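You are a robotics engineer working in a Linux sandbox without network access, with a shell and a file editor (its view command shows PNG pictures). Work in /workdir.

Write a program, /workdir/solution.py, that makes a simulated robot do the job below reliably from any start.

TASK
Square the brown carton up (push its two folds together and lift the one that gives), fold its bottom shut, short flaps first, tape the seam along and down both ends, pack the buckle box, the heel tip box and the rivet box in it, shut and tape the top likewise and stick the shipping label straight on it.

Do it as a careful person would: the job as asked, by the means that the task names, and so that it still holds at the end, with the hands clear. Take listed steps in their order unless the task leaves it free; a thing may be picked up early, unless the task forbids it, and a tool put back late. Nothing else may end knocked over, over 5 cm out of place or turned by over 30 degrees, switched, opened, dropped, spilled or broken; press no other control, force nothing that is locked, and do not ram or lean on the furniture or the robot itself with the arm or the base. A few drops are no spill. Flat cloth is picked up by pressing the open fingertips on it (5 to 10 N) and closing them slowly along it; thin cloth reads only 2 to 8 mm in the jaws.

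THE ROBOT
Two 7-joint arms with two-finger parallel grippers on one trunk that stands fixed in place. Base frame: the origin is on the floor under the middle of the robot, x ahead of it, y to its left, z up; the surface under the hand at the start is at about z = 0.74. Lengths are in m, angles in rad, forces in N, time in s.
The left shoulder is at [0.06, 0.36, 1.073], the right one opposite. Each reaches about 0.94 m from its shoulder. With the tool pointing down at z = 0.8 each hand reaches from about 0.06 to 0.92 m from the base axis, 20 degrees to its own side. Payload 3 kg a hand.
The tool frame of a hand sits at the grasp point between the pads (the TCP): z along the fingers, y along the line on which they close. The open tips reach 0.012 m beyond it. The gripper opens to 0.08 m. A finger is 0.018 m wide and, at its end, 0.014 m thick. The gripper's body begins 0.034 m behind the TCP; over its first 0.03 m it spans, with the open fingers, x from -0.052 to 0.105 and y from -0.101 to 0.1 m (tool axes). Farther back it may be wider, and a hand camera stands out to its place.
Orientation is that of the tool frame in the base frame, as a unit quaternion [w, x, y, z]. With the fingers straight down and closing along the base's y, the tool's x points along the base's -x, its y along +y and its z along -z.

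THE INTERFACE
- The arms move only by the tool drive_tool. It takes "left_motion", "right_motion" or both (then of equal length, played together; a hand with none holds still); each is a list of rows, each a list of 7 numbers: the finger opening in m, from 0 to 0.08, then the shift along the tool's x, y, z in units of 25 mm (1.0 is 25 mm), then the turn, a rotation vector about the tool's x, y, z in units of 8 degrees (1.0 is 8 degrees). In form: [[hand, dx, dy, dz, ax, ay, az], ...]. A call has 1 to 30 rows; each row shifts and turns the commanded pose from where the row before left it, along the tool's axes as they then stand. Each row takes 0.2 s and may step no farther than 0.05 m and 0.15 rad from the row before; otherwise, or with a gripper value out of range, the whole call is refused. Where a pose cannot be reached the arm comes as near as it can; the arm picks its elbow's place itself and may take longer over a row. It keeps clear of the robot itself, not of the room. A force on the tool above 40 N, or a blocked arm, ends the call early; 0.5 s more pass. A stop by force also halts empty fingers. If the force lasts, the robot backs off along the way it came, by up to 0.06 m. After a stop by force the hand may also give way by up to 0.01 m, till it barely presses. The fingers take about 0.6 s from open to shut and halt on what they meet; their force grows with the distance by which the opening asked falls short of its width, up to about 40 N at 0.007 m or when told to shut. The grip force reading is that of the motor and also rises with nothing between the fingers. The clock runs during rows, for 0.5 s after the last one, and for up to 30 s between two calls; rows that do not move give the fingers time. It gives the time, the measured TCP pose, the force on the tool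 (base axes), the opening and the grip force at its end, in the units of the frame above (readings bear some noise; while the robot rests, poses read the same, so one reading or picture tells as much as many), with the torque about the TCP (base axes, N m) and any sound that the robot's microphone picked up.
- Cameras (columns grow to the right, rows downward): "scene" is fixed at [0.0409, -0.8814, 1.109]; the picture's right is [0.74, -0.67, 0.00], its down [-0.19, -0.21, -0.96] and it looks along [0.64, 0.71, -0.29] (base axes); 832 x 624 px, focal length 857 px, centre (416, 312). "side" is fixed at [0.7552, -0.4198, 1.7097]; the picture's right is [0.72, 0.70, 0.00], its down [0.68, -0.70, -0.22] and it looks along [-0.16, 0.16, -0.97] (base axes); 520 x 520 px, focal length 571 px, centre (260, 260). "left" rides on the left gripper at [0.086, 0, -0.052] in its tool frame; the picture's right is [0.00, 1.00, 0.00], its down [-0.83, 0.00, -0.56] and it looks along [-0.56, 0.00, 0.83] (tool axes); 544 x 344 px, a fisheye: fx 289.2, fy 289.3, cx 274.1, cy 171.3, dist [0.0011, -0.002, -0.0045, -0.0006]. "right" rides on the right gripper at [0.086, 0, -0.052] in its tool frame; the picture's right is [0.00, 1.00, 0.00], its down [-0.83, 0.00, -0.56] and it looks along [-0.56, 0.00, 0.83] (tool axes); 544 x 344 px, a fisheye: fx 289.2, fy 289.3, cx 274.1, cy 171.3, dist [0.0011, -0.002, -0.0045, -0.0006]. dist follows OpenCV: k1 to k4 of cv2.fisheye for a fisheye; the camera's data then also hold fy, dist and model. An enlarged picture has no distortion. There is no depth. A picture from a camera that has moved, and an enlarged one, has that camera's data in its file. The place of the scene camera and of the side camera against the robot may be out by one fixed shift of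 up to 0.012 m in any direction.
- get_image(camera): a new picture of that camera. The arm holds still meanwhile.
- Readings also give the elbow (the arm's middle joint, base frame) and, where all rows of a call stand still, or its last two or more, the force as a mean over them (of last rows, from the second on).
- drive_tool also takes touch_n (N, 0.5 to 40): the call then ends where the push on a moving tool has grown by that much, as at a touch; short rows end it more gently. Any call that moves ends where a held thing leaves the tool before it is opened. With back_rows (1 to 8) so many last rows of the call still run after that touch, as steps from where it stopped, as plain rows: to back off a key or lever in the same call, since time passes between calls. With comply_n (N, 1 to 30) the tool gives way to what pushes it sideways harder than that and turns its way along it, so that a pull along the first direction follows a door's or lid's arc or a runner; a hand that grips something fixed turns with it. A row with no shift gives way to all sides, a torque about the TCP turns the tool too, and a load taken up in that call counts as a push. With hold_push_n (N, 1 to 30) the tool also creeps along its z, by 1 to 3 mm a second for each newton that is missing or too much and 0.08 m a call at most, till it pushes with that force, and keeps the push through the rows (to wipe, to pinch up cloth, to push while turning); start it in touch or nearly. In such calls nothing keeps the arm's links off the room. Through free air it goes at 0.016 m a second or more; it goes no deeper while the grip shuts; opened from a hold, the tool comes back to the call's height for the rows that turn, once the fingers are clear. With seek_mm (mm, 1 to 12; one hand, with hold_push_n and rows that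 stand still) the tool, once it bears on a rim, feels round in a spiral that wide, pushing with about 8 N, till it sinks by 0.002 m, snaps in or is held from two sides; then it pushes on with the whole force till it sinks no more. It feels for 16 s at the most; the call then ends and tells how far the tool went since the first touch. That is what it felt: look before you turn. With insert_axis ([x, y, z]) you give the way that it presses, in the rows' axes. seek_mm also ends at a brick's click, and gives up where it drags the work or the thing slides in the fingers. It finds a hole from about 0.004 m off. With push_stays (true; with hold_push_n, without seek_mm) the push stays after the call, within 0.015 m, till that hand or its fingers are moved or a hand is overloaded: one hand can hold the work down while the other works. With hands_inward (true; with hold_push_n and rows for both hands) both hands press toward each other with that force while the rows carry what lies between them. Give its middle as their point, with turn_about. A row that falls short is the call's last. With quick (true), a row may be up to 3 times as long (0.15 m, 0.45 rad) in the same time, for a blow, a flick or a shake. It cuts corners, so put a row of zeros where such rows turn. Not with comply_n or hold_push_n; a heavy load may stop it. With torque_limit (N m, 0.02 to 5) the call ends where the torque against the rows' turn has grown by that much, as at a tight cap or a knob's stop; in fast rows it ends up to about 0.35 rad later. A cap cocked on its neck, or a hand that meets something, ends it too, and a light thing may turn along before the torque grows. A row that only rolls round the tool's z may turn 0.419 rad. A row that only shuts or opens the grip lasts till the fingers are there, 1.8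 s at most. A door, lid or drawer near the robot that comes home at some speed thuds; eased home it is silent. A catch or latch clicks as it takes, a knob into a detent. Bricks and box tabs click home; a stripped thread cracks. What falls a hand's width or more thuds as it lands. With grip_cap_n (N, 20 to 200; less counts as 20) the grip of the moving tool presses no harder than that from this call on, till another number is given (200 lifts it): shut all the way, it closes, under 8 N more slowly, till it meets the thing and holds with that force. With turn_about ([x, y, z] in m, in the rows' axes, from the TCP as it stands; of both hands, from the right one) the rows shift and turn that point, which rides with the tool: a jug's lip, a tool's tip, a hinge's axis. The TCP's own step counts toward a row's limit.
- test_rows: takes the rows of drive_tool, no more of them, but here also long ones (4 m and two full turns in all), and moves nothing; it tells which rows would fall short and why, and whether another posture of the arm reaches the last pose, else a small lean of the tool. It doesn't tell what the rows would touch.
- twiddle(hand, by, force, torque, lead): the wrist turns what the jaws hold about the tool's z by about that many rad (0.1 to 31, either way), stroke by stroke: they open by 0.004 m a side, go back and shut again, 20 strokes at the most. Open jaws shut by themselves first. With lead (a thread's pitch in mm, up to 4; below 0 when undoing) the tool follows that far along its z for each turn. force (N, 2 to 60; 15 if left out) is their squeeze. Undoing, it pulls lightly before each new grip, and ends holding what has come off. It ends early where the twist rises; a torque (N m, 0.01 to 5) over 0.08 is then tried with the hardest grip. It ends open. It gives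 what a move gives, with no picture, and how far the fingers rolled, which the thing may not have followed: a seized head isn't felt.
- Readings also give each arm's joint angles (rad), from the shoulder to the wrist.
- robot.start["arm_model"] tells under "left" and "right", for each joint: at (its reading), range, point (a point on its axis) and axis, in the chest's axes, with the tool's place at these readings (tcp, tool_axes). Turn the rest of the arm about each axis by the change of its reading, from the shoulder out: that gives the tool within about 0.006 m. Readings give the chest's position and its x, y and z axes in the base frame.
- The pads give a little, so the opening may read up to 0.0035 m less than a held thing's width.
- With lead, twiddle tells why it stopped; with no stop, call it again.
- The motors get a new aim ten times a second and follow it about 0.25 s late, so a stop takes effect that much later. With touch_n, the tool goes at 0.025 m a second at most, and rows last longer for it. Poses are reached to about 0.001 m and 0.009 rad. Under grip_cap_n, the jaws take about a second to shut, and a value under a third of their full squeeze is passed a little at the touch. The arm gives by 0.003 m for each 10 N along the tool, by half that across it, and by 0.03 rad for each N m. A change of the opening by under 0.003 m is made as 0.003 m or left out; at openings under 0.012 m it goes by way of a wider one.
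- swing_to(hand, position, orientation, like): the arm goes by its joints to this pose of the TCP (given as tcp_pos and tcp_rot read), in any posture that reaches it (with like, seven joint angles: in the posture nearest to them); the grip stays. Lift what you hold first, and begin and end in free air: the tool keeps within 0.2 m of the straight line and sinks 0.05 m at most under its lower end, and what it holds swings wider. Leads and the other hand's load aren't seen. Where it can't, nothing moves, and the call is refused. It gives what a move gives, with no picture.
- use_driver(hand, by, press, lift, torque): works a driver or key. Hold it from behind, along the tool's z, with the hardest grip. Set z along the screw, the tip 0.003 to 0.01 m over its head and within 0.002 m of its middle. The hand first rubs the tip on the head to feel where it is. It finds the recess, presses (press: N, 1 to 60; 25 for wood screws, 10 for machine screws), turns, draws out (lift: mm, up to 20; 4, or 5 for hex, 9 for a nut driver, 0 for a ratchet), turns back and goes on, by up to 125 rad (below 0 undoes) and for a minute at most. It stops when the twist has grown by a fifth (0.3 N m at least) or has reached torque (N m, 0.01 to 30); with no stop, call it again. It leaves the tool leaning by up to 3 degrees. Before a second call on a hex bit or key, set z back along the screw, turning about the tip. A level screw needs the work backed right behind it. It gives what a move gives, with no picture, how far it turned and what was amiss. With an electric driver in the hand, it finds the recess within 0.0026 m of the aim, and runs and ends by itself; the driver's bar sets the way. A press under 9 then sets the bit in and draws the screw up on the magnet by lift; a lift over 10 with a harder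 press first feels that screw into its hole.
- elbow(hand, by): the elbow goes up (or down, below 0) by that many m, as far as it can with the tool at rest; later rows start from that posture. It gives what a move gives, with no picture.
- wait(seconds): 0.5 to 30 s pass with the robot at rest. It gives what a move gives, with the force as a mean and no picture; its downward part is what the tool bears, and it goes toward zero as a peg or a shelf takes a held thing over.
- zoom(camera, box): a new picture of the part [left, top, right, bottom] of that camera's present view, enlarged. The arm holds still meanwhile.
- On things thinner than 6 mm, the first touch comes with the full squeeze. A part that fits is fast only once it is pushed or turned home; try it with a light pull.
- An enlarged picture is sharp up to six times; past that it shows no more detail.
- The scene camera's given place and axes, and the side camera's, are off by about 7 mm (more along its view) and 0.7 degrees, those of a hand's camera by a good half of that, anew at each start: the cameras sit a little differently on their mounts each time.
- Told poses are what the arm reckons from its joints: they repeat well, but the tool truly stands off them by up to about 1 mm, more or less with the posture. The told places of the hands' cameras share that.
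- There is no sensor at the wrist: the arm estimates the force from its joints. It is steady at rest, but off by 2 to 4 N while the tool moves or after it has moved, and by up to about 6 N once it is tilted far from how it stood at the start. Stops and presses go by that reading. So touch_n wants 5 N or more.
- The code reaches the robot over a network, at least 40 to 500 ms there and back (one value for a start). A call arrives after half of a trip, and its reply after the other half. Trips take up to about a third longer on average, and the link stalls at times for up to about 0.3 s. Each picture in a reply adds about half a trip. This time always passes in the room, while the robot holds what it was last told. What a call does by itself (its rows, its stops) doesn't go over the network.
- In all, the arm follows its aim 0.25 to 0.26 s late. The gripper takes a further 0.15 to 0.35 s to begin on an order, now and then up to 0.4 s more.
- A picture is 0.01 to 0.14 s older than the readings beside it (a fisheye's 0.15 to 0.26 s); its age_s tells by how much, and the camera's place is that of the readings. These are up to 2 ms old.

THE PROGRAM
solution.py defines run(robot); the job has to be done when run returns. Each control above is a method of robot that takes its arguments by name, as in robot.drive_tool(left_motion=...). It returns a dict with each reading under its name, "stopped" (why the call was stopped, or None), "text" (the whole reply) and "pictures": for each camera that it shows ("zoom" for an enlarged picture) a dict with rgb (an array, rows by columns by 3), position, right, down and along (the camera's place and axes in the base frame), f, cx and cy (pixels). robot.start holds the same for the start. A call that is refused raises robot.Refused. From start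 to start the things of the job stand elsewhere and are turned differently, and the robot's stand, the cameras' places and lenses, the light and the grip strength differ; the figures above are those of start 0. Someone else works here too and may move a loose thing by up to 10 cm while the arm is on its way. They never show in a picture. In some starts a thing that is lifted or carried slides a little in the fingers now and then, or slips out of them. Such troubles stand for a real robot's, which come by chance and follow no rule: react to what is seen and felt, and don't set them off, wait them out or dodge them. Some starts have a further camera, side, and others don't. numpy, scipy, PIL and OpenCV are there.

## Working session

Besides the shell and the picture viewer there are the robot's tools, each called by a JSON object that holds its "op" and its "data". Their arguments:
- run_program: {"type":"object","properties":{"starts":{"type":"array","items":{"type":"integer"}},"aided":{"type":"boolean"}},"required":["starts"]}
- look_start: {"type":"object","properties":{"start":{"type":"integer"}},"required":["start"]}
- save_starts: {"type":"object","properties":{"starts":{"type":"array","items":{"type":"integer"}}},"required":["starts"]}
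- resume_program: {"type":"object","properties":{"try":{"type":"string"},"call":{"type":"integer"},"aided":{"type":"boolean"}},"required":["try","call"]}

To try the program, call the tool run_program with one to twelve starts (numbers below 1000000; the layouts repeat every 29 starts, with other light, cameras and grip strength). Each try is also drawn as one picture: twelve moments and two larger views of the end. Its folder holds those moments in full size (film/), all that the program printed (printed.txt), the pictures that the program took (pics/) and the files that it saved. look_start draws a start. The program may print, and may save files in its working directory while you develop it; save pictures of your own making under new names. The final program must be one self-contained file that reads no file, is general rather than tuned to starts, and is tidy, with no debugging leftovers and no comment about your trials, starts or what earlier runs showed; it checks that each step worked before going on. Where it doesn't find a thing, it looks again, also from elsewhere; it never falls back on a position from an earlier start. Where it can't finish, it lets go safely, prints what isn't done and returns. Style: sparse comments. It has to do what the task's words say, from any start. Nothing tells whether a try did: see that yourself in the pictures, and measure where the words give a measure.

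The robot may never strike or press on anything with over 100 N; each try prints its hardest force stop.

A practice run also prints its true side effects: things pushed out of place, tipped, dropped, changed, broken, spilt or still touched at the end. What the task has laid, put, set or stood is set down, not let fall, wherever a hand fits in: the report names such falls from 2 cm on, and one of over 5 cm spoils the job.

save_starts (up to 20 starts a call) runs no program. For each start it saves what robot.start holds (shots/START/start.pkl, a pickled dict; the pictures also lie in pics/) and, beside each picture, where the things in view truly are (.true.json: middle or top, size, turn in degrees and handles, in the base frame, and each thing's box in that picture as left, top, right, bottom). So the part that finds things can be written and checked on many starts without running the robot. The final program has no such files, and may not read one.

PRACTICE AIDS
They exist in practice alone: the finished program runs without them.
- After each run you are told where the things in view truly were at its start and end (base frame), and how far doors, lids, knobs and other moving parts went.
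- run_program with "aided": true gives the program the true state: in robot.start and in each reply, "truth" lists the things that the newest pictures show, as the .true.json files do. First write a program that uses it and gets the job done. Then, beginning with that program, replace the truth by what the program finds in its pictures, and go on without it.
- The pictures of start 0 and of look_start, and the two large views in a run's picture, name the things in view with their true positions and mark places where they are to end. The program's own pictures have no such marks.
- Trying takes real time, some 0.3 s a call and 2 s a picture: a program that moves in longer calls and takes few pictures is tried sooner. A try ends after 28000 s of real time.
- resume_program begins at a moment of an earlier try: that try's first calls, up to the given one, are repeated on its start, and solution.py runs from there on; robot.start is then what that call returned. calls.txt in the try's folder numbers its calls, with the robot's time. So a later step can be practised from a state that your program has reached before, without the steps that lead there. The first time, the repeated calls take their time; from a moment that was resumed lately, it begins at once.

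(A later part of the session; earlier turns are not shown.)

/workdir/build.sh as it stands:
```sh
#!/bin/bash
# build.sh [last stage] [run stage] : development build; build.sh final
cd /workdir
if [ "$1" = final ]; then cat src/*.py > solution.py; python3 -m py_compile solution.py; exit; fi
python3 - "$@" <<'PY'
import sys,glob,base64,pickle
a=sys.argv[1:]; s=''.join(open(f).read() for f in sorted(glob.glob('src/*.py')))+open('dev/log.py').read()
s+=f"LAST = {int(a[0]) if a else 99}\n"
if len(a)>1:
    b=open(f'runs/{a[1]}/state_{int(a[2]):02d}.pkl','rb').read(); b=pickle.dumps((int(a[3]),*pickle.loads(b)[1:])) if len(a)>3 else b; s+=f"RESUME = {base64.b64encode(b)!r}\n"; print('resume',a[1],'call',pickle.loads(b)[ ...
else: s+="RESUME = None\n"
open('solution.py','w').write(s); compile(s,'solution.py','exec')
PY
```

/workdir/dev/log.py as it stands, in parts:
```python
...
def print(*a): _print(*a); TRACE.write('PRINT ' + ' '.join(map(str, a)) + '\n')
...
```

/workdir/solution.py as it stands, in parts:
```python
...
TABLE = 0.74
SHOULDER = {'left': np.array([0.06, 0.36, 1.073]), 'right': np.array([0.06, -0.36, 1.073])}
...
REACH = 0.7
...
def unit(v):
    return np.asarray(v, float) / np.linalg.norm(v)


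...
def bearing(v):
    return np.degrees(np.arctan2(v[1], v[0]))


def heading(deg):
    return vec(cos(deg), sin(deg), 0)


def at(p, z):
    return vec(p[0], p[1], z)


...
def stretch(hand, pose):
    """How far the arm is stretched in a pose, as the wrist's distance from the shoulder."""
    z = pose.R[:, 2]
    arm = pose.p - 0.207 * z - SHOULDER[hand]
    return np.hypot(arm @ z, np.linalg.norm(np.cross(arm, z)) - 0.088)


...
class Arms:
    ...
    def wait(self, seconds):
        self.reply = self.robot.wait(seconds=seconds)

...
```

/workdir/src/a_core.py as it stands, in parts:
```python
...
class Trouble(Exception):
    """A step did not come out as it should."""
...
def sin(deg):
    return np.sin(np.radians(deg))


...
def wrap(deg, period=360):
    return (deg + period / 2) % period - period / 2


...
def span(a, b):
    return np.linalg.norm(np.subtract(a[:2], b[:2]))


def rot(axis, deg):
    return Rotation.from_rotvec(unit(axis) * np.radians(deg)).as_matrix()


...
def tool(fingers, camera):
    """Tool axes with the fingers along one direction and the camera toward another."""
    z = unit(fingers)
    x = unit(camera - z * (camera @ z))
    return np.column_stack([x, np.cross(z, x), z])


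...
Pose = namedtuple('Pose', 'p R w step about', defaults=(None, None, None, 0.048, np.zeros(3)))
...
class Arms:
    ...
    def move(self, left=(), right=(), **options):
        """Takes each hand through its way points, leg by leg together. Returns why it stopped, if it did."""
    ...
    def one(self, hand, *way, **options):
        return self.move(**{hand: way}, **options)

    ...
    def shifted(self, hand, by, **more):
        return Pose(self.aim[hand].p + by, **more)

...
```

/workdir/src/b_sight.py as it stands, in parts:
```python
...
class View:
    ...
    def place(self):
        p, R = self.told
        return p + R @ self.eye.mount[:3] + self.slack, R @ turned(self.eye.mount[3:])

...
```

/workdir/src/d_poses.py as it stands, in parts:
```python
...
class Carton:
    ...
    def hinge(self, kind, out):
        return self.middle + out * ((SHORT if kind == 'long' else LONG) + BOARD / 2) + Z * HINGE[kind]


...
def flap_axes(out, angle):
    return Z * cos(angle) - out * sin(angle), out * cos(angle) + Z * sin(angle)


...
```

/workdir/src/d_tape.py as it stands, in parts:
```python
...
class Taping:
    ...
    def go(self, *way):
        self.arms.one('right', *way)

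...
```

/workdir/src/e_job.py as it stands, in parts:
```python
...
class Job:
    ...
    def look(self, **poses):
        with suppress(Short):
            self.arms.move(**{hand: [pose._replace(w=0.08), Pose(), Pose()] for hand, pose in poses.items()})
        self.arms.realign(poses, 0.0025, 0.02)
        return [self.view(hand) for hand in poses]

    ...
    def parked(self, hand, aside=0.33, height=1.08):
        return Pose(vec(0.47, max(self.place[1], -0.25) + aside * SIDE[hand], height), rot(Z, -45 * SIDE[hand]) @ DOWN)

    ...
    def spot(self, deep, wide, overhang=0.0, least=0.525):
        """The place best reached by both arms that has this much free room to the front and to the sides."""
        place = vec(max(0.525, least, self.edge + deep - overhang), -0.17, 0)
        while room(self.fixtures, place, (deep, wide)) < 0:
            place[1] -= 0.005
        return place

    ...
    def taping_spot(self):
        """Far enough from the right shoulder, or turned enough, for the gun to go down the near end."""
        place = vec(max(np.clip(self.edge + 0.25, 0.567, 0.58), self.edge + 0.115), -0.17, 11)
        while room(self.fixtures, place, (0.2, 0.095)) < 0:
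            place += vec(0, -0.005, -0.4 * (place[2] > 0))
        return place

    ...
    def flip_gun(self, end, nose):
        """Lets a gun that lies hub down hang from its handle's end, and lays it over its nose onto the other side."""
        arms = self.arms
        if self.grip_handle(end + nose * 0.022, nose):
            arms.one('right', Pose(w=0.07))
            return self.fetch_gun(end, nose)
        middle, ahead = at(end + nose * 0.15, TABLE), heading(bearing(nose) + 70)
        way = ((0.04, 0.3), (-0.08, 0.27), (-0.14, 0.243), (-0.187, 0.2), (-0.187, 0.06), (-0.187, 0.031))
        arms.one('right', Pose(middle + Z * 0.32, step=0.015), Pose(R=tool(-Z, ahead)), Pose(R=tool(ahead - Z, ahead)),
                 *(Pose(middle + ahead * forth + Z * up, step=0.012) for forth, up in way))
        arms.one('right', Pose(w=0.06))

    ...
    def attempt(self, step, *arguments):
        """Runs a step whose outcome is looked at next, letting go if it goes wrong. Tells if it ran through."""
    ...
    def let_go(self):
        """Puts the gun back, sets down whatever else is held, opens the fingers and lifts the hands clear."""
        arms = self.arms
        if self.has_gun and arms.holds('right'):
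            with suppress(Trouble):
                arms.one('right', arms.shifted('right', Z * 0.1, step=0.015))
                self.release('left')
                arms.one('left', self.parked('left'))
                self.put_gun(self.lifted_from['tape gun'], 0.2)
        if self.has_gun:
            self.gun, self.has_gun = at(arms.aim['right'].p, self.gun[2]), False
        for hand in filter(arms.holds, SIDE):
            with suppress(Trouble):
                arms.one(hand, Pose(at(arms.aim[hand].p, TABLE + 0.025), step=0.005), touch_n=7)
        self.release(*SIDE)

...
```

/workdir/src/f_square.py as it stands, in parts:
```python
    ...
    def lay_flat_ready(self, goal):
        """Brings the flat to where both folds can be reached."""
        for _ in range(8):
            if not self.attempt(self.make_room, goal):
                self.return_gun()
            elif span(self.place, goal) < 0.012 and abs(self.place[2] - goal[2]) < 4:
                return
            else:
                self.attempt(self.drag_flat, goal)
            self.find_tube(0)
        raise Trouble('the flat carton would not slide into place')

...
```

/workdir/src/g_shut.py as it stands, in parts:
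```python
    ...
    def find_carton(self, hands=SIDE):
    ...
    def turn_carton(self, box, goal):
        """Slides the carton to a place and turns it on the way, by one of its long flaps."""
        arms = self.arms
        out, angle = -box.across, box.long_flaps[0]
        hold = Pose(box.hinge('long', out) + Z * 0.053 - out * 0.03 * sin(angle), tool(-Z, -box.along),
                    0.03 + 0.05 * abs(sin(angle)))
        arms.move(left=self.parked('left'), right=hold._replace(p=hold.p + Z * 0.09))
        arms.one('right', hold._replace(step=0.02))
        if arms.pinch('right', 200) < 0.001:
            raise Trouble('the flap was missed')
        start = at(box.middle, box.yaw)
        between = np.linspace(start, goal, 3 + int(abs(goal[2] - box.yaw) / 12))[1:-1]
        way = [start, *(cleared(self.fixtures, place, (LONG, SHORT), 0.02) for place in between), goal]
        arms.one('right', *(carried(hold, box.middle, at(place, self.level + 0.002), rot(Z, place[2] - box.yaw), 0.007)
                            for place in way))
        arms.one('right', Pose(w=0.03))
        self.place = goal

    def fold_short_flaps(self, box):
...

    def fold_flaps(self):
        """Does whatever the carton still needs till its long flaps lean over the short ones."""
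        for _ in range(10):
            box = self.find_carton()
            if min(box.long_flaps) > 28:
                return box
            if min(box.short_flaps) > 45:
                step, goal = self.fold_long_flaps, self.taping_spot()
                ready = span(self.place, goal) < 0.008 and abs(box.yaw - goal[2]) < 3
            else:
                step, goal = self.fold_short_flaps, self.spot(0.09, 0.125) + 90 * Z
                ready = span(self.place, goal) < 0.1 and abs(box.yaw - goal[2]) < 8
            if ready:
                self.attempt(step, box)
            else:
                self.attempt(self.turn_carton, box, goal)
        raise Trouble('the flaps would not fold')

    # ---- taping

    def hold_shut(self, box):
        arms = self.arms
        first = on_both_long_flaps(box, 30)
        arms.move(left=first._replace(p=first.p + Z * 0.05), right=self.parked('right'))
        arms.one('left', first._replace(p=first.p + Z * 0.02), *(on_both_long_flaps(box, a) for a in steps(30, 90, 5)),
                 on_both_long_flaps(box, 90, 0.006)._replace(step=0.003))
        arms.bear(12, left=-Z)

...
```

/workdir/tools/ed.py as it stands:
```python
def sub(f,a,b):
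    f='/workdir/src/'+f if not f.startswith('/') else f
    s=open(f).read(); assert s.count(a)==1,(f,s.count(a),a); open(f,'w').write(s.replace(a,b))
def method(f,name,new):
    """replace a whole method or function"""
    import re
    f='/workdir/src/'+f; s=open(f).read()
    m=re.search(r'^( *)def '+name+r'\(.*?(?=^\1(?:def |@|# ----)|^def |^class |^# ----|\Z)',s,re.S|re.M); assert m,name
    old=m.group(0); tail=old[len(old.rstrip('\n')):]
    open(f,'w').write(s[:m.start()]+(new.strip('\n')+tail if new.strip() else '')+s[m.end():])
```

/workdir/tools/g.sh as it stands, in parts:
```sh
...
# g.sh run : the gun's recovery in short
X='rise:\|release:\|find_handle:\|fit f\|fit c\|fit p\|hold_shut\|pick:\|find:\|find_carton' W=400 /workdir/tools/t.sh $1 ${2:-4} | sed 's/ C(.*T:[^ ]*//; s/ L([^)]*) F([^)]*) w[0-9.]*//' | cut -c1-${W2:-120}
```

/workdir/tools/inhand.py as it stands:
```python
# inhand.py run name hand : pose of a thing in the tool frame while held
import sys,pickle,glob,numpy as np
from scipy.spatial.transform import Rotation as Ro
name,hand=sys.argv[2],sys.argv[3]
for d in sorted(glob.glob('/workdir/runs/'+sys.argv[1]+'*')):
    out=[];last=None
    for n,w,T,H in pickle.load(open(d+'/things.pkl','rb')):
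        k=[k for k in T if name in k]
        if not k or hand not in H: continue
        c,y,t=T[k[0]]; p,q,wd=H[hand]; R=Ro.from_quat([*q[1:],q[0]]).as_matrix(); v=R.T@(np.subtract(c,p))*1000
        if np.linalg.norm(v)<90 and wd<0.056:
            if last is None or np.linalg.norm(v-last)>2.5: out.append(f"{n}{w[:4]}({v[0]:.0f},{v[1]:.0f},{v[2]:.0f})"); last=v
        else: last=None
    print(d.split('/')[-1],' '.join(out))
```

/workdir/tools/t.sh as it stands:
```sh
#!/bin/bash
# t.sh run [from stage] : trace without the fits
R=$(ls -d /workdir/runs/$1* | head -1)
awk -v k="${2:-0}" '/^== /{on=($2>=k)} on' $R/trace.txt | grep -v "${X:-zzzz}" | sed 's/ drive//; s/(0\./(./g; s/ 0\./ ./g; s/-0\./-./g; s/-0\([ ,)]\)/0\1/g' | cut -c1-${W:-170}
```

```bash
cd /workdir; W=300 tools/t.sh 086_start106 0 | head -0; sed 's/ drive//; s/ C(.*T:[^ ]*//; s/ L([^)]*) F([^)]*) w[0-9.]*//' runs/086_start106/trace.txt | cut -c1-120 | grep -v bear | head -50; ls runs/086_start106/pics | tail; python3 tools/inhand.py 086 'tape gun' right
```

```text
345 801s far_end:904 R(0.682 -0.146 0.981) F(2 -3 -4) w22.1 T0.05 G20
346 803s feel:878 R(0.680 -0.145 0.982) F(3 -2 -3) w22.1 T0.01 G20
347 805s feel:882 R(0.675 -0.146 0.982) F(1 -2 -1) w22.1 T0.01 G20
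348 806s feel:882 R(0.674 -0.147 0.982) F(3 -4 -3) w22.1 T0.04 G20
349 808s feel:882 R(0.673 -0.147 0.982) F(4 -0 0) w22.1 T-0.30 G20
350 810s feel:882 R(0.672 -0.147 0.982) F(6 -1 -2) w22.1 T-0.40 G20
351 812s feel:882 R(0.671 -0.147 0.982) F(7 1 0) w22.1 T-0.56 G20
352 817s far_end:911 R(0.669 -0.147 1.046) F(2 -0 -3) w22.1 T-0.05 G20 SOUND heard: rip
353 819s onto_seam:921 R(0.688 -0.143 1.059) F(2 -0 -2) w22.1 T-0.06 G20
354 821s feel:878 R(0.687 -0.143 1.056) F(1 -1 -2) w22.1 T-0.01 G20
355 823s feel:882 R(0.688 -0.143 1.052) F(2 -1 -1) w22.1 T-0.02 G20
356 824s feel:882 R(0.688 -0.143 1.051) F(2 -2 -3) w22.1 T0.00 G20
357 826s feel:882 R(0.687 -0.143 1.049) F(3 -3 -1) w22.1 T-0.07 G20
358 828s feel:882 R(0.687 -0.143 1.048) F(2 -2 -2) w22.1 T-0.05 G20
359 830s feel:882 R(0.687 -0.143 1.046) F(1 -2 -2) w22.1 T0.00 G20
360 831s feel:882 R(0.687 -0.143 1.046) F(4 -2 2) w22.1 T-0.03 G20 SOUND heard: rip
361 833s feel:882 R(0.687 -0.143 1.046) F(3 -2 6) w22.1 T0.02 G20
362 835s onto_seam:923 R(0.691 -0.143 1.034) F(3 -1 7) w22.1 T0.24 G21 SOUND heard: rip
363 838s run:951 R(0.691 -0.142 1.033) F(2 -2 7) w22.1 T0.41 G20
364 845s run:952 R(0.549 -0.175 1.045) F(3 -2 5) w22.1 T-0.04 G20 SOUND heard: rip, rip, rip
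365 852s run:952 R(0.408 -0.208 1.014) F(3 -1 4) w22.3 T-0.75 G20 SOUND heard: rip, rip, rip
366 855s run:952 R(0.374 -0.216 0.999) F(2 -1 2) w22.3 T-0.46 G20 SOUND heard: rip
367 858s run:954
370 865s near_end:931 R(0.274 -0.239 0.891) F(2 -2 -1) w22.1 T0.16 G20 SOUND heard: rip
371 867s feel:878 R(0.276 -0.239 0.892) F(2 -2 -1) w22.1 T0.15 G20
372 868s feel:882 R(0.280 -0.238 0.892) F(2 -1 -2) w22.1 T0.15 G20
373 870s feel:882 R(0.282 -0.238 0.892) F(3 -1 -3) w22.1 T0.20 G20
374 872s feel:882 R(0.283 -0.238 0.891) F(-0 -1 -3) w22.1 T0.32 G20
375 874s feel:882 R(0.283 -0.237 0.891) F(-2 -3 -2) w22.3 T0.41 G20 SOUND heard: rip
376 877s near_end:935 R(0.287 -0.237 0.858) F(-2 -1 -2) w23.1 T0.27 G20 SOUND heard: rip
377 880s cut:939 R(0.357 -0.221 0.953) F(2 -1 -3) w23.1 T0.15 G20 SOUND heard: snap, rip
378 884s cut:941 R(0.398 -0.210 0.975) F(-1 -2 -4) w23.1 T0.33 G20 SOUND heard: snap
379 887s run:959 R(0.404 -0.363 0.988) F(2 -1 -4) w23.1 T0.01 G20
380 890s run:961
381 892s run:962 R(0.527 -0.437 1.058) F(-0 1 -4) w22.1 T0.29 G20
382 897s put_gun:1108 R(0.631 -0.605 0.790) F(-0 -1 0) w22.1 T-0.08 G21
383 899s put_gun:1109 R(0.632 -0.605 0.775) F(-2 -1 8) w22.1 T-0.16 G20
384 902s put_gun:1110 R(0.632 -0.605 0.775) F(-0 -2 3) w60.1 T-0.05 G0
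385 904s rise:1008 R(0.630 -0.604 0.981) F(1 -1 2) w60.1
386 906s rise:1008
387 909s find_carton:1537 R(0.532 -0.302 1.043) F(-1 0 3) w80.0
   fit fit_carton (0.5779 -0.1709) (11.9 90.9 82.6 83.8 81.8 82.0) m0.65
   fit fit_carton (0.5776 -0.1710) (11.9 90.9 82.2 83.7 81.5 82.1) m0.63
   fit fit_carton (0.5777 -0.1657) (12.1 90.7 0.2 -0.0 -15.1 16.1) m0.37
   fit fit_carton (0.5779 -0.1657) (12.1 90.6 -16.9 56.3 -12.9 57.5) m0.39
   fit fit_carton (0.5777 -0.1708) (11.9 90.7 54.3 83.5 68.5 82.4) m0.65
   fit fit_carton (0.5776 -0.1710) (11.9 90.9 82.2 83.7 81.5 82.1) m0.63
390 916s profile:1937 R(0.783 -0.259 1.068) F(-0 -2 2) w80.0
440_left.json
440_left.png
441_right.json
441_right.png
444_left.json
444_left.png
445_right.json
445_right.png
086_start106 345far_(-44,18,2) 352far_(-50,18,2) 376near(-51,14,3) 381run:(-51,17,3) 382put_(-51,18,9) 383put_(-52,17,6)
```

```bash
cd /workdir; python3 - <<'EOF'
import cv2,numpy as np
a=[cv2.imread(f'runs/086_start106/pics/{n}.png') for n in ('444_left','445_right')]
a=[cv2.resize(i[60:300,130:420],None,fx=2.2,fy=2.2,interpolation=cv2.INTER_CUBIC) for i in a]
cv2.imwrite('v/t86.png',np.hstack(a))
EOF
```

```text
(no output)
```

View /workdir/v/t86.png

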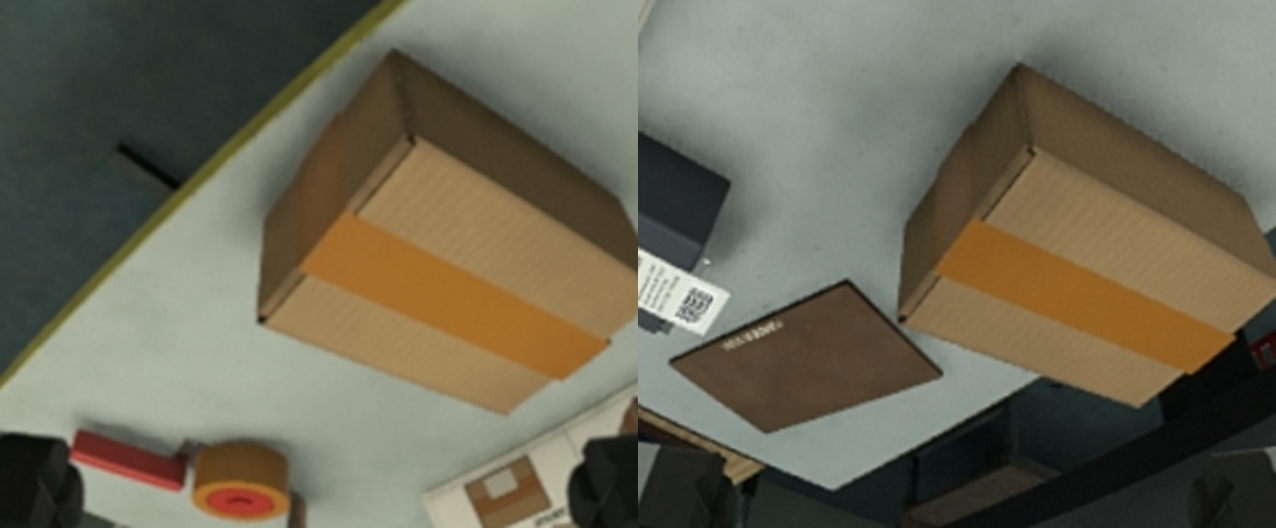

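```bash
cd /workdir
python3 - <<'EOF'
exec(open('tools/ed.py').read())
sub('g_shut.py','''        out, angle = -box.across, box.long_flaps[0]
        hold = Pose(box.hinge('long', out) + Z * 0.053 - out * 0.03 * sin(angle), tool(-Z, -box.along),
                    0.03 + 0.05 * abs(sin(angle)))
        arms.move(left=self.parked('left'), right=hold._replace(p=hold.p + Z * 0.09))
''','''        out, lean = -box.across, np.clip(box.long_flaps[0] - 25, 0, 25)
        up, face = flap_axes(out, lean)
        off = sin(box.long_flaps[0] - lean)
        hold = Pose(box.hinge('long', out) + up * 0.053 - face * 0.034 * off, tool(-up, -box.along),
                    0.03 + 0.06 * abs(off))
        arms.move(left=self.parked('left'), right=hold._replace(p=hold.p + up * 0.09))
''')
sub('g_shut.py','''        arms.one('right', Pose(w=0.03))
        self.place = goal
''','''        arms.one('right', Pose(w=hold.w))
        arms.one('right', arms.shifted('right', arms.aim['right'].R[:, 2] * -0.05, step=0.02))
        self.place = goal
''')
method('g_shut.py','fold_flaps','''
    def fold_flaps(self):
        """Does whatever the carton still needs till it stands ready for taping, its long flaps over the short ones."""
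        for _ in range(12):
            box = self.find_carton()
            goal = self.taping_spot()
            if min(box.long_flaps) > 28:
                if min(box.long_flaps) > 68 or is_near(self.place, goal, 0.02, 6):
                    return box
                self.attempt(self.turn_carton, box, goal)
                continue
            if min(box.short_flaps) > 45:
                step, ready = self.fold_long_flaps, is_near(self.place, goal, 0.008, 3)
            else:
                goal = self.spot(0.09, 0.125) + 90 * Z
                step, ready = self.fold_short_flaps, is_near(self.place, goal, 0.1, 8)
            if ready:
                self.attempt(step, box)
            else:
                self.attempt(self.turn_carton, box, goal)
        raise Trouble('the flaps would not fold')
''')
sub('a_core.py','''def rot(axis, deg):''','''def is_near(place, goal, distance, angle):
    return span(place, goal) < distance and abs(wrap(place[2] - goal[2])) < angle


def rot(axis, deg):''')
sub('f_square.py','span(self.place, goal) < 0.012 and abs(self.place[2] - goal[2]) < 4','is_near(self.place, goal, 0.012, 4)')
sub('e_job.py','''                arms.one('right', arms.shifted('right', Z * 0.1, step=0.015))
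''','''                with suppress(Short):
                    arms.one('right', arms.shifted('right', Z * 0.1, step=0.015))
''')
EOF
cd runs; for d in 07[57]_* 081_*; do awk -v d=$d '/fit fit_carton/{f=$0} /hold_shut/{if(!s){gsub(/[()]/,"",f); split(f,a," "); printf "%s (%s %s %s) ", d, a[3],a[4],a[5]}; s=1; next} {s=0}' $d/trace.txt; python3 - $d <<'EOF'
import pickle,sys
sys.path.insert(0,'/workdir')
print()
EOF
done 2>/dev/null | sed 's/ 0[0-9][0-9]_start[0-9]*//g' | head -30
```

```text
075_start17 (0.5812 -0.1718 10.9) (0.5822 -0.1694 11.6) 
075_start18 (0.5823 -0.1739 10.6) (0.5814 -0.1704 11.4) (0.5817 -0.1728 12.7) 
075_start19 (0.5828 -0.1695 12.3) (0.5810 -0.1682 12.1) 
075_start20 (0.5813 -0.2881 2.3) (0.5813 -0.2881 2.3) (0.5798 -0.3006 2.2) (0.5799 -0.3006 2.1) (0.5799 -0.3008 2.3) (0.5800 -0.3005 2.1) (0.5800 -0.3004 2.3) 
075_start22 (0.5803 -0.1715 11.3) (0.5804 -0.1686 12.5) (0.5808 -0.1699 13.1) 
075_start23 (0.5810 -0.2021 8.9) (0.5798 -0.1990 9.4) 
075_start25 (0.5831 -0.1736 11.8) (0.5802 -0.1701 11.9) 
075_start26 (0.5826 -0.2426 5.3) (0.5813 -0.2450 5.2) 
075_start27 (0.5838 -0.2115 8.3) (0.5816 -0.2116 8.5) 
075_start28 (0.5814 -0.2016 8.9) (0.5783 -0.2015 9.6) 
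077_start30 (0.5804 -0.1710 11.7) (0.5804 -0.1682 11.3) 
077_start31 (0.5824 -0.2489 5.9) (0.5825 -0.2459 5.8) 
077_start33 (0.5669 -0.1720 11.9) (0.5682 -0.1720 11.7) 
077_start35 (0.5817 -0.1656 14.3) (0.5825 -0.1680 14.5) (0.5816 -0.1665 14.4) (0.5809 -0.1658 14.0) (0.5803 -0.1652 14.0) (0.5803 -0.1639 13.8) (0.5771 -0.1678 12.1) (0.5771 -0.1685 12.4) (0.5769 -0.1685 12.4) (0.5782 -0.1689 12.4) (0.5786 -0.1693 12.6) (0.5788 -0.1699 12.7) 
077_start37 (0.5666 -0.2366 6.8) (0.5663 -0.2318 6.5) 
077_start41 (0.5822 -0.1832 10.0) (0.5803 -0.1791 10.1) 
077_start44 (0.5814 -0.1711 11.7) (0.5804 -0.1686 11.3) 
077_start47 (0.5813 -0.1687 12.1) (0.5779 -0.1674 12.5) 
077_start49 (0.5818 -0.2906 2.1) (0.5810 -0.2834 2.3) 
077_start50 (0.5802 -0.2657 4.0) (0.5794 -0.2696 4.4) (0.5763 -0.2710 3.5) 
077_start52 (0.5827 -0.2058 8.3) (0.5820 -0.2042 8.4) (0.5820 -0.2051 8.8) 
077_start53 (0.5833 -0.2051 9.2) (0.5825 -0.2029 9.3) 
081_start104 (0.5827 -0.1701 11.5) (0.5808 -0.1695 11.6) 
081_start106 (0.5836 -0.1694 12.6) 
081_start109 (0.5829 -0.1745 11.8) (0.5812 -0.1712 11.2) 
```

```bash
cd /workdir; python3 - <<'EOF'
exec(open('tools/ed.py').read())
sub('g_shut.py','''        for _ in range(12):
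            box = self.find_carton()
            goal = self.taping_spot()
            if min(box.long_flaps) > 28:
                if min(box.long_flaps) > 68 or is_near(self.place, goal, 0.02, 6):
                    return box
                self.attempt(self.turn_carton, box, goal)
                continue
            if min(box.short_flaps) > 45:
''','''        for tries in range(12):
            box = self.find_carton()
            goal = self.taping_spot()
            if min(box.long_flaps) > 28:
                if min(box.long_flaps) > 68 or is_near(self.place, goal, 0.012, 5) or tries > 8:
                    return box
                ready = False
            elif min(box.short_flaps) > 45:
''')
sub('e_job.py','''        middle, ahead = at(end + nose * 0.15, TABLE), heading(bearing(nose) + 70)
''','''        middle, ahead = at(end + nose * 0.15, TABLE), heading(bearing(nose) + 70)
        while stretch('right', Pose(middle - ahead * 0.187 + Z * 0.031, tool(ahead - Z, ahead))) > REACH:
            middle = middle + at(unit(SHOULDER['right'] - middle + ahead * 0.3), 0) * 0.01
''')
EOF
cat > dev/e87.py <<'EOF'
_ts = Job.tape_shut
def tape_shut(self):
    spot = self.taping_spot()
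    self.hold_shut(self.fold_flaps()); self.arms.wait(25); self.let_go()
    for off in ((-0.025, -0.04, -8), (0.03, -0.07, 25)):
        self.taping_spot = lambda: spot + off
        self.fold_flaps()
    del self.taping_spot
    _ts(self)
Job.tape_shut = tape_shut
EOF
./build.sh 4 081_start104 4; cat dev/e87.py >> solution.py; sed -n '/def fold_flaps/,/would not fold/p' src/g_shut.py
```

```text
resume 081_start104 call 115
    def fold_flaps(self):
        """Does whatever the carton still needs till it stands ready for taping, its long flaps over the short ones."""
        for tries in range(12):
            box = self.find_carton()
            goal = self.taping_spot()
            if min(box.long_flaps) > 28:
                if min(box.long_flaps) > 68 or is_near(self.place, goal, 0.012, 5) or tries > 8:
                    return box
                ready = False
            elif min(box.short_flaps) > 45:
                step, ready = self.fold_long_flaps, is_near(self.place, goal, 0.008, 3)
            else:
                goal = self.spot(0.09, 0.125) + 90 * Z
                step, ready = self.fold_short_flaps, is_near(self.place, goal, 0.1, 8)
            if ready:
                self.attempt(step, box)
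            else:
                self.attempt(self.turn_carton, box, goal)
        raise Trouble('the flaps would not fold')
```

{"op": "resume_program", "data": {"try": "081_start104", "call": 115, "aided": true}}

```text
start 104: the program ran to its end; ended at 739 s after 279 calls; force stops 0; side effects: none; picture: runs/087_start104/film.png
truly, at the start (base frame, m): brown carton middle [0.601, -0.119, 0.742], turned -70.0 degrees; buckle box middle [0.641, 0.25, 0.766], turned -12.0 degrees; brown carton inside top [0.561, -0.133, 0.818], turned -70.0 degrees; heel tip box middle [0.623, 0.164, 0.767], turned -12.0 degrees; rivet box middle [0.606, 0.082, 0.764], turned -12.0 degrees; shipping label middle [0.773, 0.08, 0.815], turned -87.0 degrees; order board middle [0.614, 0.169, 0.744], turned -102.0 degrees; brown carton back bottom flap middle [0.571, -0.289, 0.751], turned to 0.0 degrees (shut 90.0, open 0.0); brown carton back wall middle [0.652, -0.26, 0.751], turned to 178.0 degrees (shut 90.0, open 0.0); brown carton right bottom flap middle [0.585, -0.316, 0.744], turned to -0.0 degrees (shut 90.0, open 0.0); brown carton right wall middle [0.662, -0.288, 0.744], turned to 2.0 degrees (shut 90.0, open 0.0); brown carton back top flap middle [0.733, -0.23, 0.751], turned to 0.0 degrees (shut 90.0, open 0.0); brown carton front bottom flap middle [0.52, -0.148, 0.742], turned to 0.0 degrees (shut 90.0, open 0.0); brown carton right top flap middle [0.74, -0.26, 0.744], turned to -0.0 degrees (shut 90.0, open 0.0); brown carton left bottom flap middle [0.513, -0.119, 0.748], turned to 0.0 degrees (shut 90.0, open 0.0); brown carton left wall middle [0.59, -0.091, 0.748], turned to 2.0 degrees (shut 90.0, open 0.0)
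truly, at the end (base frame, m): brown carton middle [0.595, -0.235, 0.864], turned 12.0 degrees; buckle box middle [0.641, 0.25, 0.766], turned -12.0 degrees; brown carton inside top [0.58, -0.16, 0.906], turned 12.0 degrees; heel tip box middle [0.623, 0.164, 0.767], turned -12.0 degrees; rivet box middle [0.606, 0.082, 0.764], turned -12.0 degrees; shipping label middle [0.773, 0.08, 0.815], turned -87.0 degrees; brown carton left bottom flap middle [0.513, -0.173, 0.908], turned to 90.0 degrees (shut 90.0, open 0.0); brown carton right bottom flap middle [0.647, -0.146, 0.908], turned to 90.0 degrees (shut 90.0, open 0.0); brown carton front bottom flap middle [0.588, -0.197, 0.912], turned to 90.3 degrees (shut 90.0, open 0.0); brown carton back bottom flap middle [0.573, -0.122, 0.912], turned to 90.3 degrees (shut 90.0, open 0.0); brown carton left wall middle [0.475, -0.181, 0.864], turned to 89.7 degrees (shut 90.0, open 0.0); brown carton right wall middle [0.685, -0.138, 0.864], turned to 89.7 degrees (shut 90.0, open 0.0); brown carton back wall middle [0.565, -0.084, 0.864], turned to 90.3 degrees (shut 90.0, open 0.0); brown carton left top flap middle [0.475, -0.181, 0.782], turned to 0.0 degrees (shut 90.0, open 0.0); brown carton right top flap middle [0.685, -0.138, 0.782], turned to -0.0 degrees (shut 90.0, open 0.0); brown carton back top flap middle [0.565, -0.085, 0.778], turned to 1.1 degrees (shut 90.0, open 0.0)
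truly, parts that move: brown carton back bottom flap turns from 90 (shut) to 0 (open) degrees: 0 at the start, -2 to 90.3 on the way, 90.3 at the end; brown carton back wall turns from 90 (shut) to 0 (open) degrees: 178 at the start, 45.3 to 178 on the way, 90.3 at the end; brown carton right bottom flap turns from 90 (shut) to 0 (open) degrees: -0 at the start, -0 to 113.7 on the way, 90 at the end; brown carton right wall turns from 90 (shut) to 0 (open) degrees: 2 at the start, 2 to 134.7 on the way, 89.7 at the end; brown carton back top flap turns from 90 (shut) to 0 (open) degrees: 0 at the start, -0.2 to 1.6 on the way, 1.1 at the end; brown carton front bottom flap turns from 90 (shut) to 0 (open) degrees: 0 at the start, -0.1 to 90.3 on the way, 90.3 at the end; brown carton right top flap turns from 90 (shut) to 0 (open) degrees: -0 at the start, -0 to -0 on the way, -0 at the end; brown carton left bottom flap turns from 90 (shut) to 0 (open) degrees: 0 at the start, 0 to 107.8 on the way, 90 at the end
Trying again: the flap was missed
Trying again: the flap was missed
Trying again: the flap was missed
Trying again: the tape did not take on the far end
```

```bash
cd /workdir; X='rise:\|release:\|find_handle:\|pick:\|find:\|fit f[ie]nd\|fit pick\|bear' W=300 tools/t.sh 087_start104 4 | sed 's/ T:[^ ]*//; s/ t90//' | awk '/find_carton/{sub(/L\(.* C\(/,"C(")} {print}' | sed 's/ L([^)]*) F([^)]*) w[0-9.]* R/ R/' | cut -c1-140 | head -130
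```

```text
== 4 tape_shut after call 115
116 240s find_carton:1544 C(.597 -.245 .864) y11 w89 B:87,86,46,38
   fit fit_carton (.5830 -.1698) (11.4 89.4 45.9 80.9 38.8 78.4) m0.94
119 244s hold_shut:1647 R(.469 -.499 1.079) F(0 1 2) w79.9 C(.597 -.245 .864) y11 w89 B:87,86,46,38
120 247s hold_shut:1648 L(.524 -.182 .926) F(0 0 9) w33.5 C(.599 -.251 .864) y11 w90 B:90,90,90,90
122 274s tape_shut:1937 wait R(.469 -.499 1.079) F(0 1 1) w79.9 C(.599 -.251 .864) y11 w90 B:90,90,90,90
126 282s find_carton:1544 C(.597 -.248 .864) y11 w90 B:87,87,52,52
   fit fit_carton (.5828 -.1735) (10.9 89.6 52.5 84.0 51.0 84.5) m0.90
129 285s turn_carton:1559 R(.583 -.176 1.035) F(-3 -2 -1) w58.0 C(.597 -.248 .864) y11 w90 B:87,87,52,52
130 288s turn_carton:1560 R(.590 -.212 .954) F(-2 0 2) w57.8 C(.596 -.244 .864) y11 w90 B:88,88,52,62
131 290s turn_carton:1561 R(.590 -.212 .961) F(-6 -3 16) w4.1 C(.596 -.241 .864) y11 w90 B:87,87,32,51
132 290s turn_carton:1561 R(.590 -.212 .961) F(-6 -4 16) w4.1 C(.596 -.241 .864) y11 w90 B:87,87,31,51
133 293s turn_carton:1566 R(.560 -.248 .963) F(3 0 16) w3.4 C(.561 -.271 .864) y4 t85 w90 B:87,87,32,51
134 295s turn_carton:1568 R(.560 -.248 .963) F(-2 0 0) w58.0 C(.562 -.273 .864) y4 w90 B:87,87,42,51
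135 296s turn_carton:1569 R(.556 -.228 1.001) F(-1 2 -1) w58.0 C(.562 -.273 .864) y4 w90 B:87,87,42,51
137 300s find_carton:1544 C(.562 -.273 .864) y4 w90 B:87,87,42,51
140 302s raise_elbow:255 elbow R(.506 -.341 1.117) F(-2 0 0) w79.9 C(.562 -.273 .864) y4 w90 B:87,87,42,51
   SHORT right : row 1[[0.356, -.379, -.319, 2.342, -.016, 1.121, -1.162]]
   fit fit_carton (.5576 -.1977) (4.6 88.9 42.5 82.9 50.9 79.2) m0.88
141 305s turn_carton:1559 R(.559 -.217 1.044) F(-1 -1 0) w54.9 C(.562 -.273 .864) y4 w90 B:87,87,42,51
142 306s turn_carton:1560 R(.561 -.244 .959) F(-1 1 0) w54.9 C(.562 -.273 .864) y4 w90 B:87,87,42,51
143 308s turn_carton:1561 R(.562 -.245 .966) F(-5 -3 15) w4.0 C(.562 -.268 .863) y4 w90 B:87,87,23,51
144 308s turn_carton:1561 R(.562 -.245 .966) F(-5 -3 15) w4.0 C(.562 -.267 .863) y4 t89 w90 B:87,87,23,51
145 310s turn_carton:1566 R(.560 -.255 .968) F(1 2 14) w3.4 C(.560 -.275 .864) y4 w90 B:87,87,20,51
146 312s turn_carton:1568 R(.559 -.255 .969) F(-2 1 0) w55.4 C(.560 -.279 .864) y3 w90 B:87,87,37,51
147 314s turn_carton:1569 R(.556 -.241 1.008) F(-1 0 0) w55.4 C(.560 -.279 .864) y3 w90 B:87,87,37,51
149 317s find_carton:1544 C(.560 -.279 .864) y3 w90 B:87,87,37,51
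   fit fit_carton (.5562 -.2032) (3.5 89.4 37.8 82.1 50.3 79.3) m0.91
152 319s find_carton:1544 C(.560 -.279 .864) y3 w90 B:87,87,37,51
   fit fit_carton (.5561 -.2034) (3.5 89.3 37.8 83.0 50.4 80.4) m0.90
155 322s turn_carton:1559 R(.558 -.234 1.048) F(0 0 0) w55.1 C(.560 -.279 .864) y3 w90 B:87,87,37,51
156 324s turn_carton:1560 R(.559 -.253 .961) F(-2 -2 2) w55.1 C(.560 -.279 .864) y3 w90 B:87,87,37,51
157 325s turn_carton:1561 R(.559 -.254 .967) F(-4 -4 14) w3.4 C(.560 -.270 .863) y3 w90 B:87,87,16,51
158 326s turn_carton:1561 R(.559 -.254 .967) F(-4 -4 14) w3.4 C(.560 -.270 .863) y3 w90 B:87,87,16,51
159 330s turn_carton:1566 R(.640 -.281 .969) F(-5 -1 12) w3.2 C(.647 -.292 .864) y35 t88 w90 B:87,87,16,51
160 331s turn_carton:1568 R(.640 -.282 .969) F(-2 0 0) w55.3 C(.649 -.296 .864) y36 w90 B:87,87,31,51
161 332s turn_carton:1569 R(.633 -.272 1.012) F(-2 0 -1) w55.3 C(.649 -.296 .864) y36 w90 B:87,87,31,51
163 336s find_carton:1544 C(.649 -.296 .864) y36 w90 B:87,87,31,51
166 338s raise_elbow:255 elbow L(.561 -.108 1.117) F(-2 1 -1) w79.9 C(.649 -.296 .864) y36 w90 B:87,87,31,51
   SHORT left h: row 1[[0.623, .358, .141, 1.494, -.007, 1.201, -.464]]
   fit fit_carton (.6064 -.2348) (35.6 89.6 30.9 76.7 50.7 84.1) m0.94
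167 339s find_carton:1544 C(.649 -.296 .864) y36 w90 B:87,87,31,51
   fit fit_carton (.6056 -.2349) (35.5 89.7 31.3 76.7 50.6 84.7) m0.92
170 341s turn_carton:1559 R(.633 -.273 1.052) F(-2 1 1) w55.1 C(.649 -.296 .864) y36 w90 B:87,87,31,51
171 343s turn_carton:1560 R(.638 -.281 .963) F(-2 -1 0) w55.1 C(.649 -.296 .864) y36 w90 B:87,87,31,51
172 344s turn_carton:1561 R(.639 -.281 .969) F(-4 -2 8) w3.2 C(.643 -.287 .864) y35 w90 B:87,87,7,51
173 345s turn_carton:1561 R(.639 -.281 .969) F(-4 -2 8) w3.2 C(.643 -.287 .864) y35 w90 B:87,87,7,51
174 348s turn_carton:1566 R(.592 -.226 .969) F(1 -3 8) w3.2 C(.593 -.233 .864) y11 w90 B:87,87,8,51
175 350s turn_carton:1568 R(.592 -.226 .969) F(-1 0 1) w55.1 C(.593 -.234 .864) y11 w90 B:87,87,22,50
176 352s turn_carton:1569 R(.589 -.220 1.014) F(-1 0 -1) w55.1 C(.593 -.234 .864) y11 w90 B:87,87,22,50
178 355s find_carton:1544 C(.593 -.234 .864) y11 w90 B:87,87,22,50
   fit fit_carton (.5789 -.1599) (11.2 89.3 22.8 77.5 51.0 85.9) m0.91
181 358s turn_carton:1559 R(.591 -.223 1.054) F(-2 0 2) w52.9 C(.593 -.234 .864) y11 w90 B:87,87,22,50
182 359s turn_carton:1560 R(.592 -.222 .965) F(-1 1 2) w52.9 C(.593 -.234 .864) y11 w90 B:87,87,22,50
183 361s turn_carton:1561 R(.591 -.222 .967) F(-1 0 4) w3.2 C(.589 -.217 .863) y11 t83 w90 B:87,87,7,50
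184 361s turn_carton:1561 R(.591 -.223 .967) F(-1 -1 5) w3.2 C(.590 -.217 .863) y11 t83 w90 B:87,87,7,50
185 363s turn_carton:1566 R(.592 -.233 .966) F(-1 0 -1) w3.2 C(.590 -.226 .863) y11 t82 w90 B:87,87,8,50
186 364s turn_carton:1568 R(.592 -.232 .967) F(-2 1 0) w52.9 C(.591 -.237 .864) y11 w90 B:87,87,19,50
187 365s turn_carton:1569 R(.592 -.232 1.017) F(-2 0 0) w52.9 C(.591 -.237 .864) y11 w90 B:87,87,19,50
189 369s find_carton:1544 C(.591 -.237 .864) y11 w90 B:87,87,19,50
   fit fit_carton (.5772 -.1633) (11.1 89.3 18.1 83.3 50.3 78.7) m0.91
192 375s fold_long_flaps:1602 R(.585 -.203 1.048) F(-2 1 1) w79.9 C(.591 -.237 .864) y11 w90 B:87,87,19,50
193 377s fold_long_flaps:1604 R(.586 -.202 .924) F(-2 2 11) w79.9 C(.597 -.266 .860) y11 t85 w90 B:92,92,55,50
194 379s fold_long_flaps:1605 R(.585 -.201 .923) F(-2 2 10) w79.9 C(.597 -.266 .860) y11 t85 w90 B:92,92,55,50
195 380s fold_long_flaps:1606 R(.585 -.201 .923) F(-2 2 10) w79.9 C(.597 -.266 .861) y11 t85 w90 B:92,92,55,50
196 381s fold_long_flaps:1606 R(.585 -.201 .923) F(-2 2 10) w79.9 C(.597 -.266 .861) y11 t85 w90 B:92,92,55,50
PRINT Trying again: the flap was missed
200 389s find_carton:1544 C(.599 -.279 .864) y11 w90 B:87,87,30,50
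   fit fit_carton (.5847 -.2041) (10.9 89.6 79.4 81.1 30.9 80.2) m0.57
   fit fit_carton (.5846 -.2045) (10.9 89.6 29.8 83.2 49.6 82.1) m0.94
203 392s turn_carton:1559 R(.595 -.254 1.054) F(-3 -1 0) w55.1 C(.599 -.279 .864) y11 w90 B:87,87,30,50
204 393s turn_carton:1560 R(.595 -.261 .963) F(-1 0 1) w55.1 C(.599 -.279 .864) y11 w90 B:87,87,30,50
205 395s turn_carton:1561 R(.596 -.261 .967) F(-3 -1 8) w3.2 C(.596 -.264 .864) y11 t88 w90 B:87,87,7,50
206 396s turn_carton:1561 R(.596 -.261 .967) F(-3 -1 8) w3.2 C(.596 -.264 .864) y11 t88 w90 B:87,87,8,50
207 398s turn_carton:1566 R(.591 -.227 .967) F(-2 -1 4) w3.2 C(.592 -.232 .864) y11 w90 B:87,87,5,50
208 400s turn_carton:1568 R(.591 -.227 .965) F(-1 0 1) w54.9 C(.592 -.233 .864) y11 w90 B:87,87,19,50
209 401s turn_carton:1569 R(.590 -.223 1.016) F(-1 0 0) w54.9 C(.592 -.233 .864) y11 w90 B:87,87,19,50
211 404s find_carton:1544 C(.592 -.233 .864) y11 w90 B:87,87,19,50
   fit fit_carton (.5787 -.1589) (10.9 89.6 19.6 86.6 50.6 80.9) m0.91
214 408s turn_carton:1559 R(.591 -.224 1.056) F(-1 1 0) w49.9 C(.592 -.233 .864) y11 w90 B:87,87,19,50
215 410s turn_carton:1560 R(.592 -.223 .965) F(-1 -1 0) w49.9 C(.592 -.233 .864) y11 w90 B:87,87,19,50
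216 411s turn_carton:1561 R(.591 -.223 .967) F(-1 -1 3) w3.2 C(.589 -.219 .864) y11 t85 w90 B:87,87,5,50
217 412s turn_carton:1561 R(.591 -.223 .967) F(-1 -1 3) w3.2 C(.589 -.220 .864) y11 t85 w90 B:87,87,5,50
218 413s turn_carton:1566 R(.592 -.235 .967) F(0 0 -1) w3.2 C(.590 -.231 .864) y11 t85 w90 B:87,87,5,50
219 414s turn_carton:1568 R(.592 -.235 .967) F(-1 0 1) w49.5 C(.592 -.239 .864) y11 w90 B:87,87,18,50
220 416s turn_carton:1569 R(.592 -.235 1.017) F(-2 -1 0) w49.5 C(.592 -.239 .864) y11 w90 B:87,87,18,50
222 420s find_carton:1544 C(.592 -.239 .864) y11 w90 B:87,87,18,50
   fit fit_carton (.5782 -.1651) (10.8 89.6 18.4 82.8 50.9 79.6) m0.91
225 425s fold_long_flaps:1602 R(.586 -.205 1.049) F(0 0 0) w79.9 C(.592 -.239 .864) y11 w90 B:87,87,18,50
226 428s fold_long_flaps:1604 R(.587 -.203 .924) F(-3 0 11) w79.9 C(.597 -.267 .861) y11 t85 w90 B:92,91,55,50
227 429s fold_long_flaps:1605 R(.587 -.203 .924) F(-4 1 11) w79.9 C(.597 -.268 .861) y11 t85 w90 B:92,92,55,50
228 431s fold_long_flaps:1606 R(.587 -.203 .924) F(-3 1 10) w79.9 C(.597 -.268 .861) y11 t85 w90 B:92,92,55,50
229 432s fold_long_flaps:1606 R(.587 -.203 .924) F(-3 1 10) w79.9 C(.597 -.268 .861) y11 t85 w90 B:92,92,55,50
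PRINT Trying again: the flap was missed
233 440s find_carton:1544 C(.598 -.278 .864) y11 w90 B:87,87,29,50
   fit fit_carton (.5849 -.2036) (10.9 89.2 79.9 82.2 31.9 81.4) m0.58
   fit fit_carton (.5846 -.2036) (10.7 89.2 29.2 83.8 49.5 81.4) m0.93
236 443s turn_carton:1559 R(.594 -.255 1.053) F(-1 0 1) w55.1 C(.598 -.278 .864) y11 w90 B:87,87,29,50
237 445s turn_carton:1560 R(.596 -.260 .964) F(-1 -1 2) w55.1 C(.598 -.278 .864) y11 w90 B:87,87,29,50
238 446s turn_carton:1561 R(.596 -.261 .967) F(-2 0 6) w3.2 C(.596 -.263 .864) y11 t87 w90 B:87,87,7,50
239 447s turn_carton:1561 R(.596 -.261 .967) F(-2 0 6) w3.2 C(.596 -.263 .864) y11 t87 w90 B:87,87,8,50
240 449s turn_carton:1566 R(.592 -.227 .968) F(-2 -2 6) w3.2 C(.593 -.232 .864) y10 w90 B:87,87,5,50
241 451s turn_carton:1568 R(.592 -.228 .967) F(-2 0 -1) w55.6 C(.592 -.233 .864) y11 w90 B:87,87,18,50
242 452s turn_carton:1569 R(.591 -.224 1.016) F(-1 -2 -1) w55.6 C(.592 -.233 .864) y11 w90 B:87,87,18,50
244 456s find_carton:1544 C(.592 -.233 .864) y11 w90 B:87,87,18,50
   fit fit_carton (.5786 -.1593) (10.9 89.5 18.8 88.1 50.0 82.5) m0.90
247 460s turn_carton:1559 R(.592 -.224 1.056) F(-1 0 0) w49.7 C(.592 -.233 .864) y11 w90 B:87,87,18,50
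248 461s turn_carton:1560 R(.591 -.224 .966) F(-1 1 1) w49.7 C(.592 -.233 .864) y11 w90 B:87,87,18,50
249 463s turn_carton:1561 R(.591 -.224 .967) F(-2 -1 3) w3.2 C(.589 -.219 .864) y11 t84 w90 B:87,87,6,50
250 464s turn_carton:1561 R(.591 -.224 .967) F(-2 -1 3) w3.2 C(.589 -.219 .864) y11 t84 w90 B:87,87,6,50
251 465s turn_carton:1566 R(.593 -.234 .967) F(-2 1 -2) w3.2 C(.591 -.230 .864) y11 t84 w90 B:87,87,7,50
252 466s turn_carton:1568 R(.593 -.235 .967) F(-2 0 0) w49.0 C(.592 -.238 .864) y11 w90 B:87,87,18,50
253 468s turn_carton:1569 R(.592 -.235 1.017) F(-2 0 0) w49.0 C(.592 -.238 .864) y11 w90 B:87,87,18,50
255 472s find_carton:1544 C(.592 -.238 .864) y11 w90 B:87,87,18,50
   fit fit_carton (.5790 -.1643) (11.4 89.4 18.2 83.3 50.4 82.0) m0.91
258 477s fold_long_flaps:1602 R(.587 -.204 1.049) F(-1 -1 1) w79.9 C(.592 -.238 .864) y11 w90 B:87,87,18,50
259 480s fold_long_flaps:1604 R(.588 -.202 .924) F(-3 1 10) w79.9 C(.598 -.267 .861) y11 t85 w90 B:92,91,55,50
260 481s fold_long_flaps:1605 R(.588 -.202 .924) F(-3 1 10) w79.9 C(.598 -.267 .861) y11 t85 w90 B:92,92,55,50
261 483s fold_long_flaps:1606 R(.588 -.202 .924) F(-2 1 10) w79.9 C(.598 -.267 .861) y11 t85 w90 B:92,92,55,50
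262 484s fold_long_flaps:1606 R(.588 -.202 .924) F(-2 1 10) w79.9 C(.598 -.267 .861) y11 t85 w90 B:92,92,55,50
PRINT Trying again: the flap was missed
266 492s find_carton:1544 C(.598 -.272 .864) y11 w90 B:87,87,29,50
   fit fit_carton (.5840 -.1971) (11.0 89.6 80.6 82.6 49.3 80.9) m0.76
269 495s hold_shut:1647 R(.468 -.527 1.079) F(0 0 1) w79.9 C(.598 -.272 .864) y11 w90 B:87,87,29,50
270 499s hold_shut:1648 L(.524 -.210 .926) F(-3 1 8) w34.2 C(.595 -.257 .864) y10 w90 B:90,90,90,90
283 519s straighten:897 R(.739 -.333 1.055) F(0 -3 -6) w22.0 T0.29 G42 C(.595 -.258 .864) y10 w90 B:90,90,90,90
284 522s straighten:897 R(.730 -.289 1.056) F(0 -1 -6) w22.0 T0.28 G42 C(.595 -.258 .864) y10 w90 B:90,90,90,90
285 525s far_end:908 R(.749 -.166 1.054) F(0 -1 -4) w22.0 T0.23 G41 C(.595 -.258 .864) y10 w90 B:90,90,90,90
286 527s feel:882 R(.746 -.166 1.053) F(1 -2 -5) w22.0 T0.30 G41 C(.595 -.258 .864) y10 w90 B:90,90,90,90
287 528s feel:886 R(.742 -.167 1.053) F(0 -2 -4) w22.0 T0.25 G42 C(.595 -.258 .864) y10 w90 B:90,90,90,90
```

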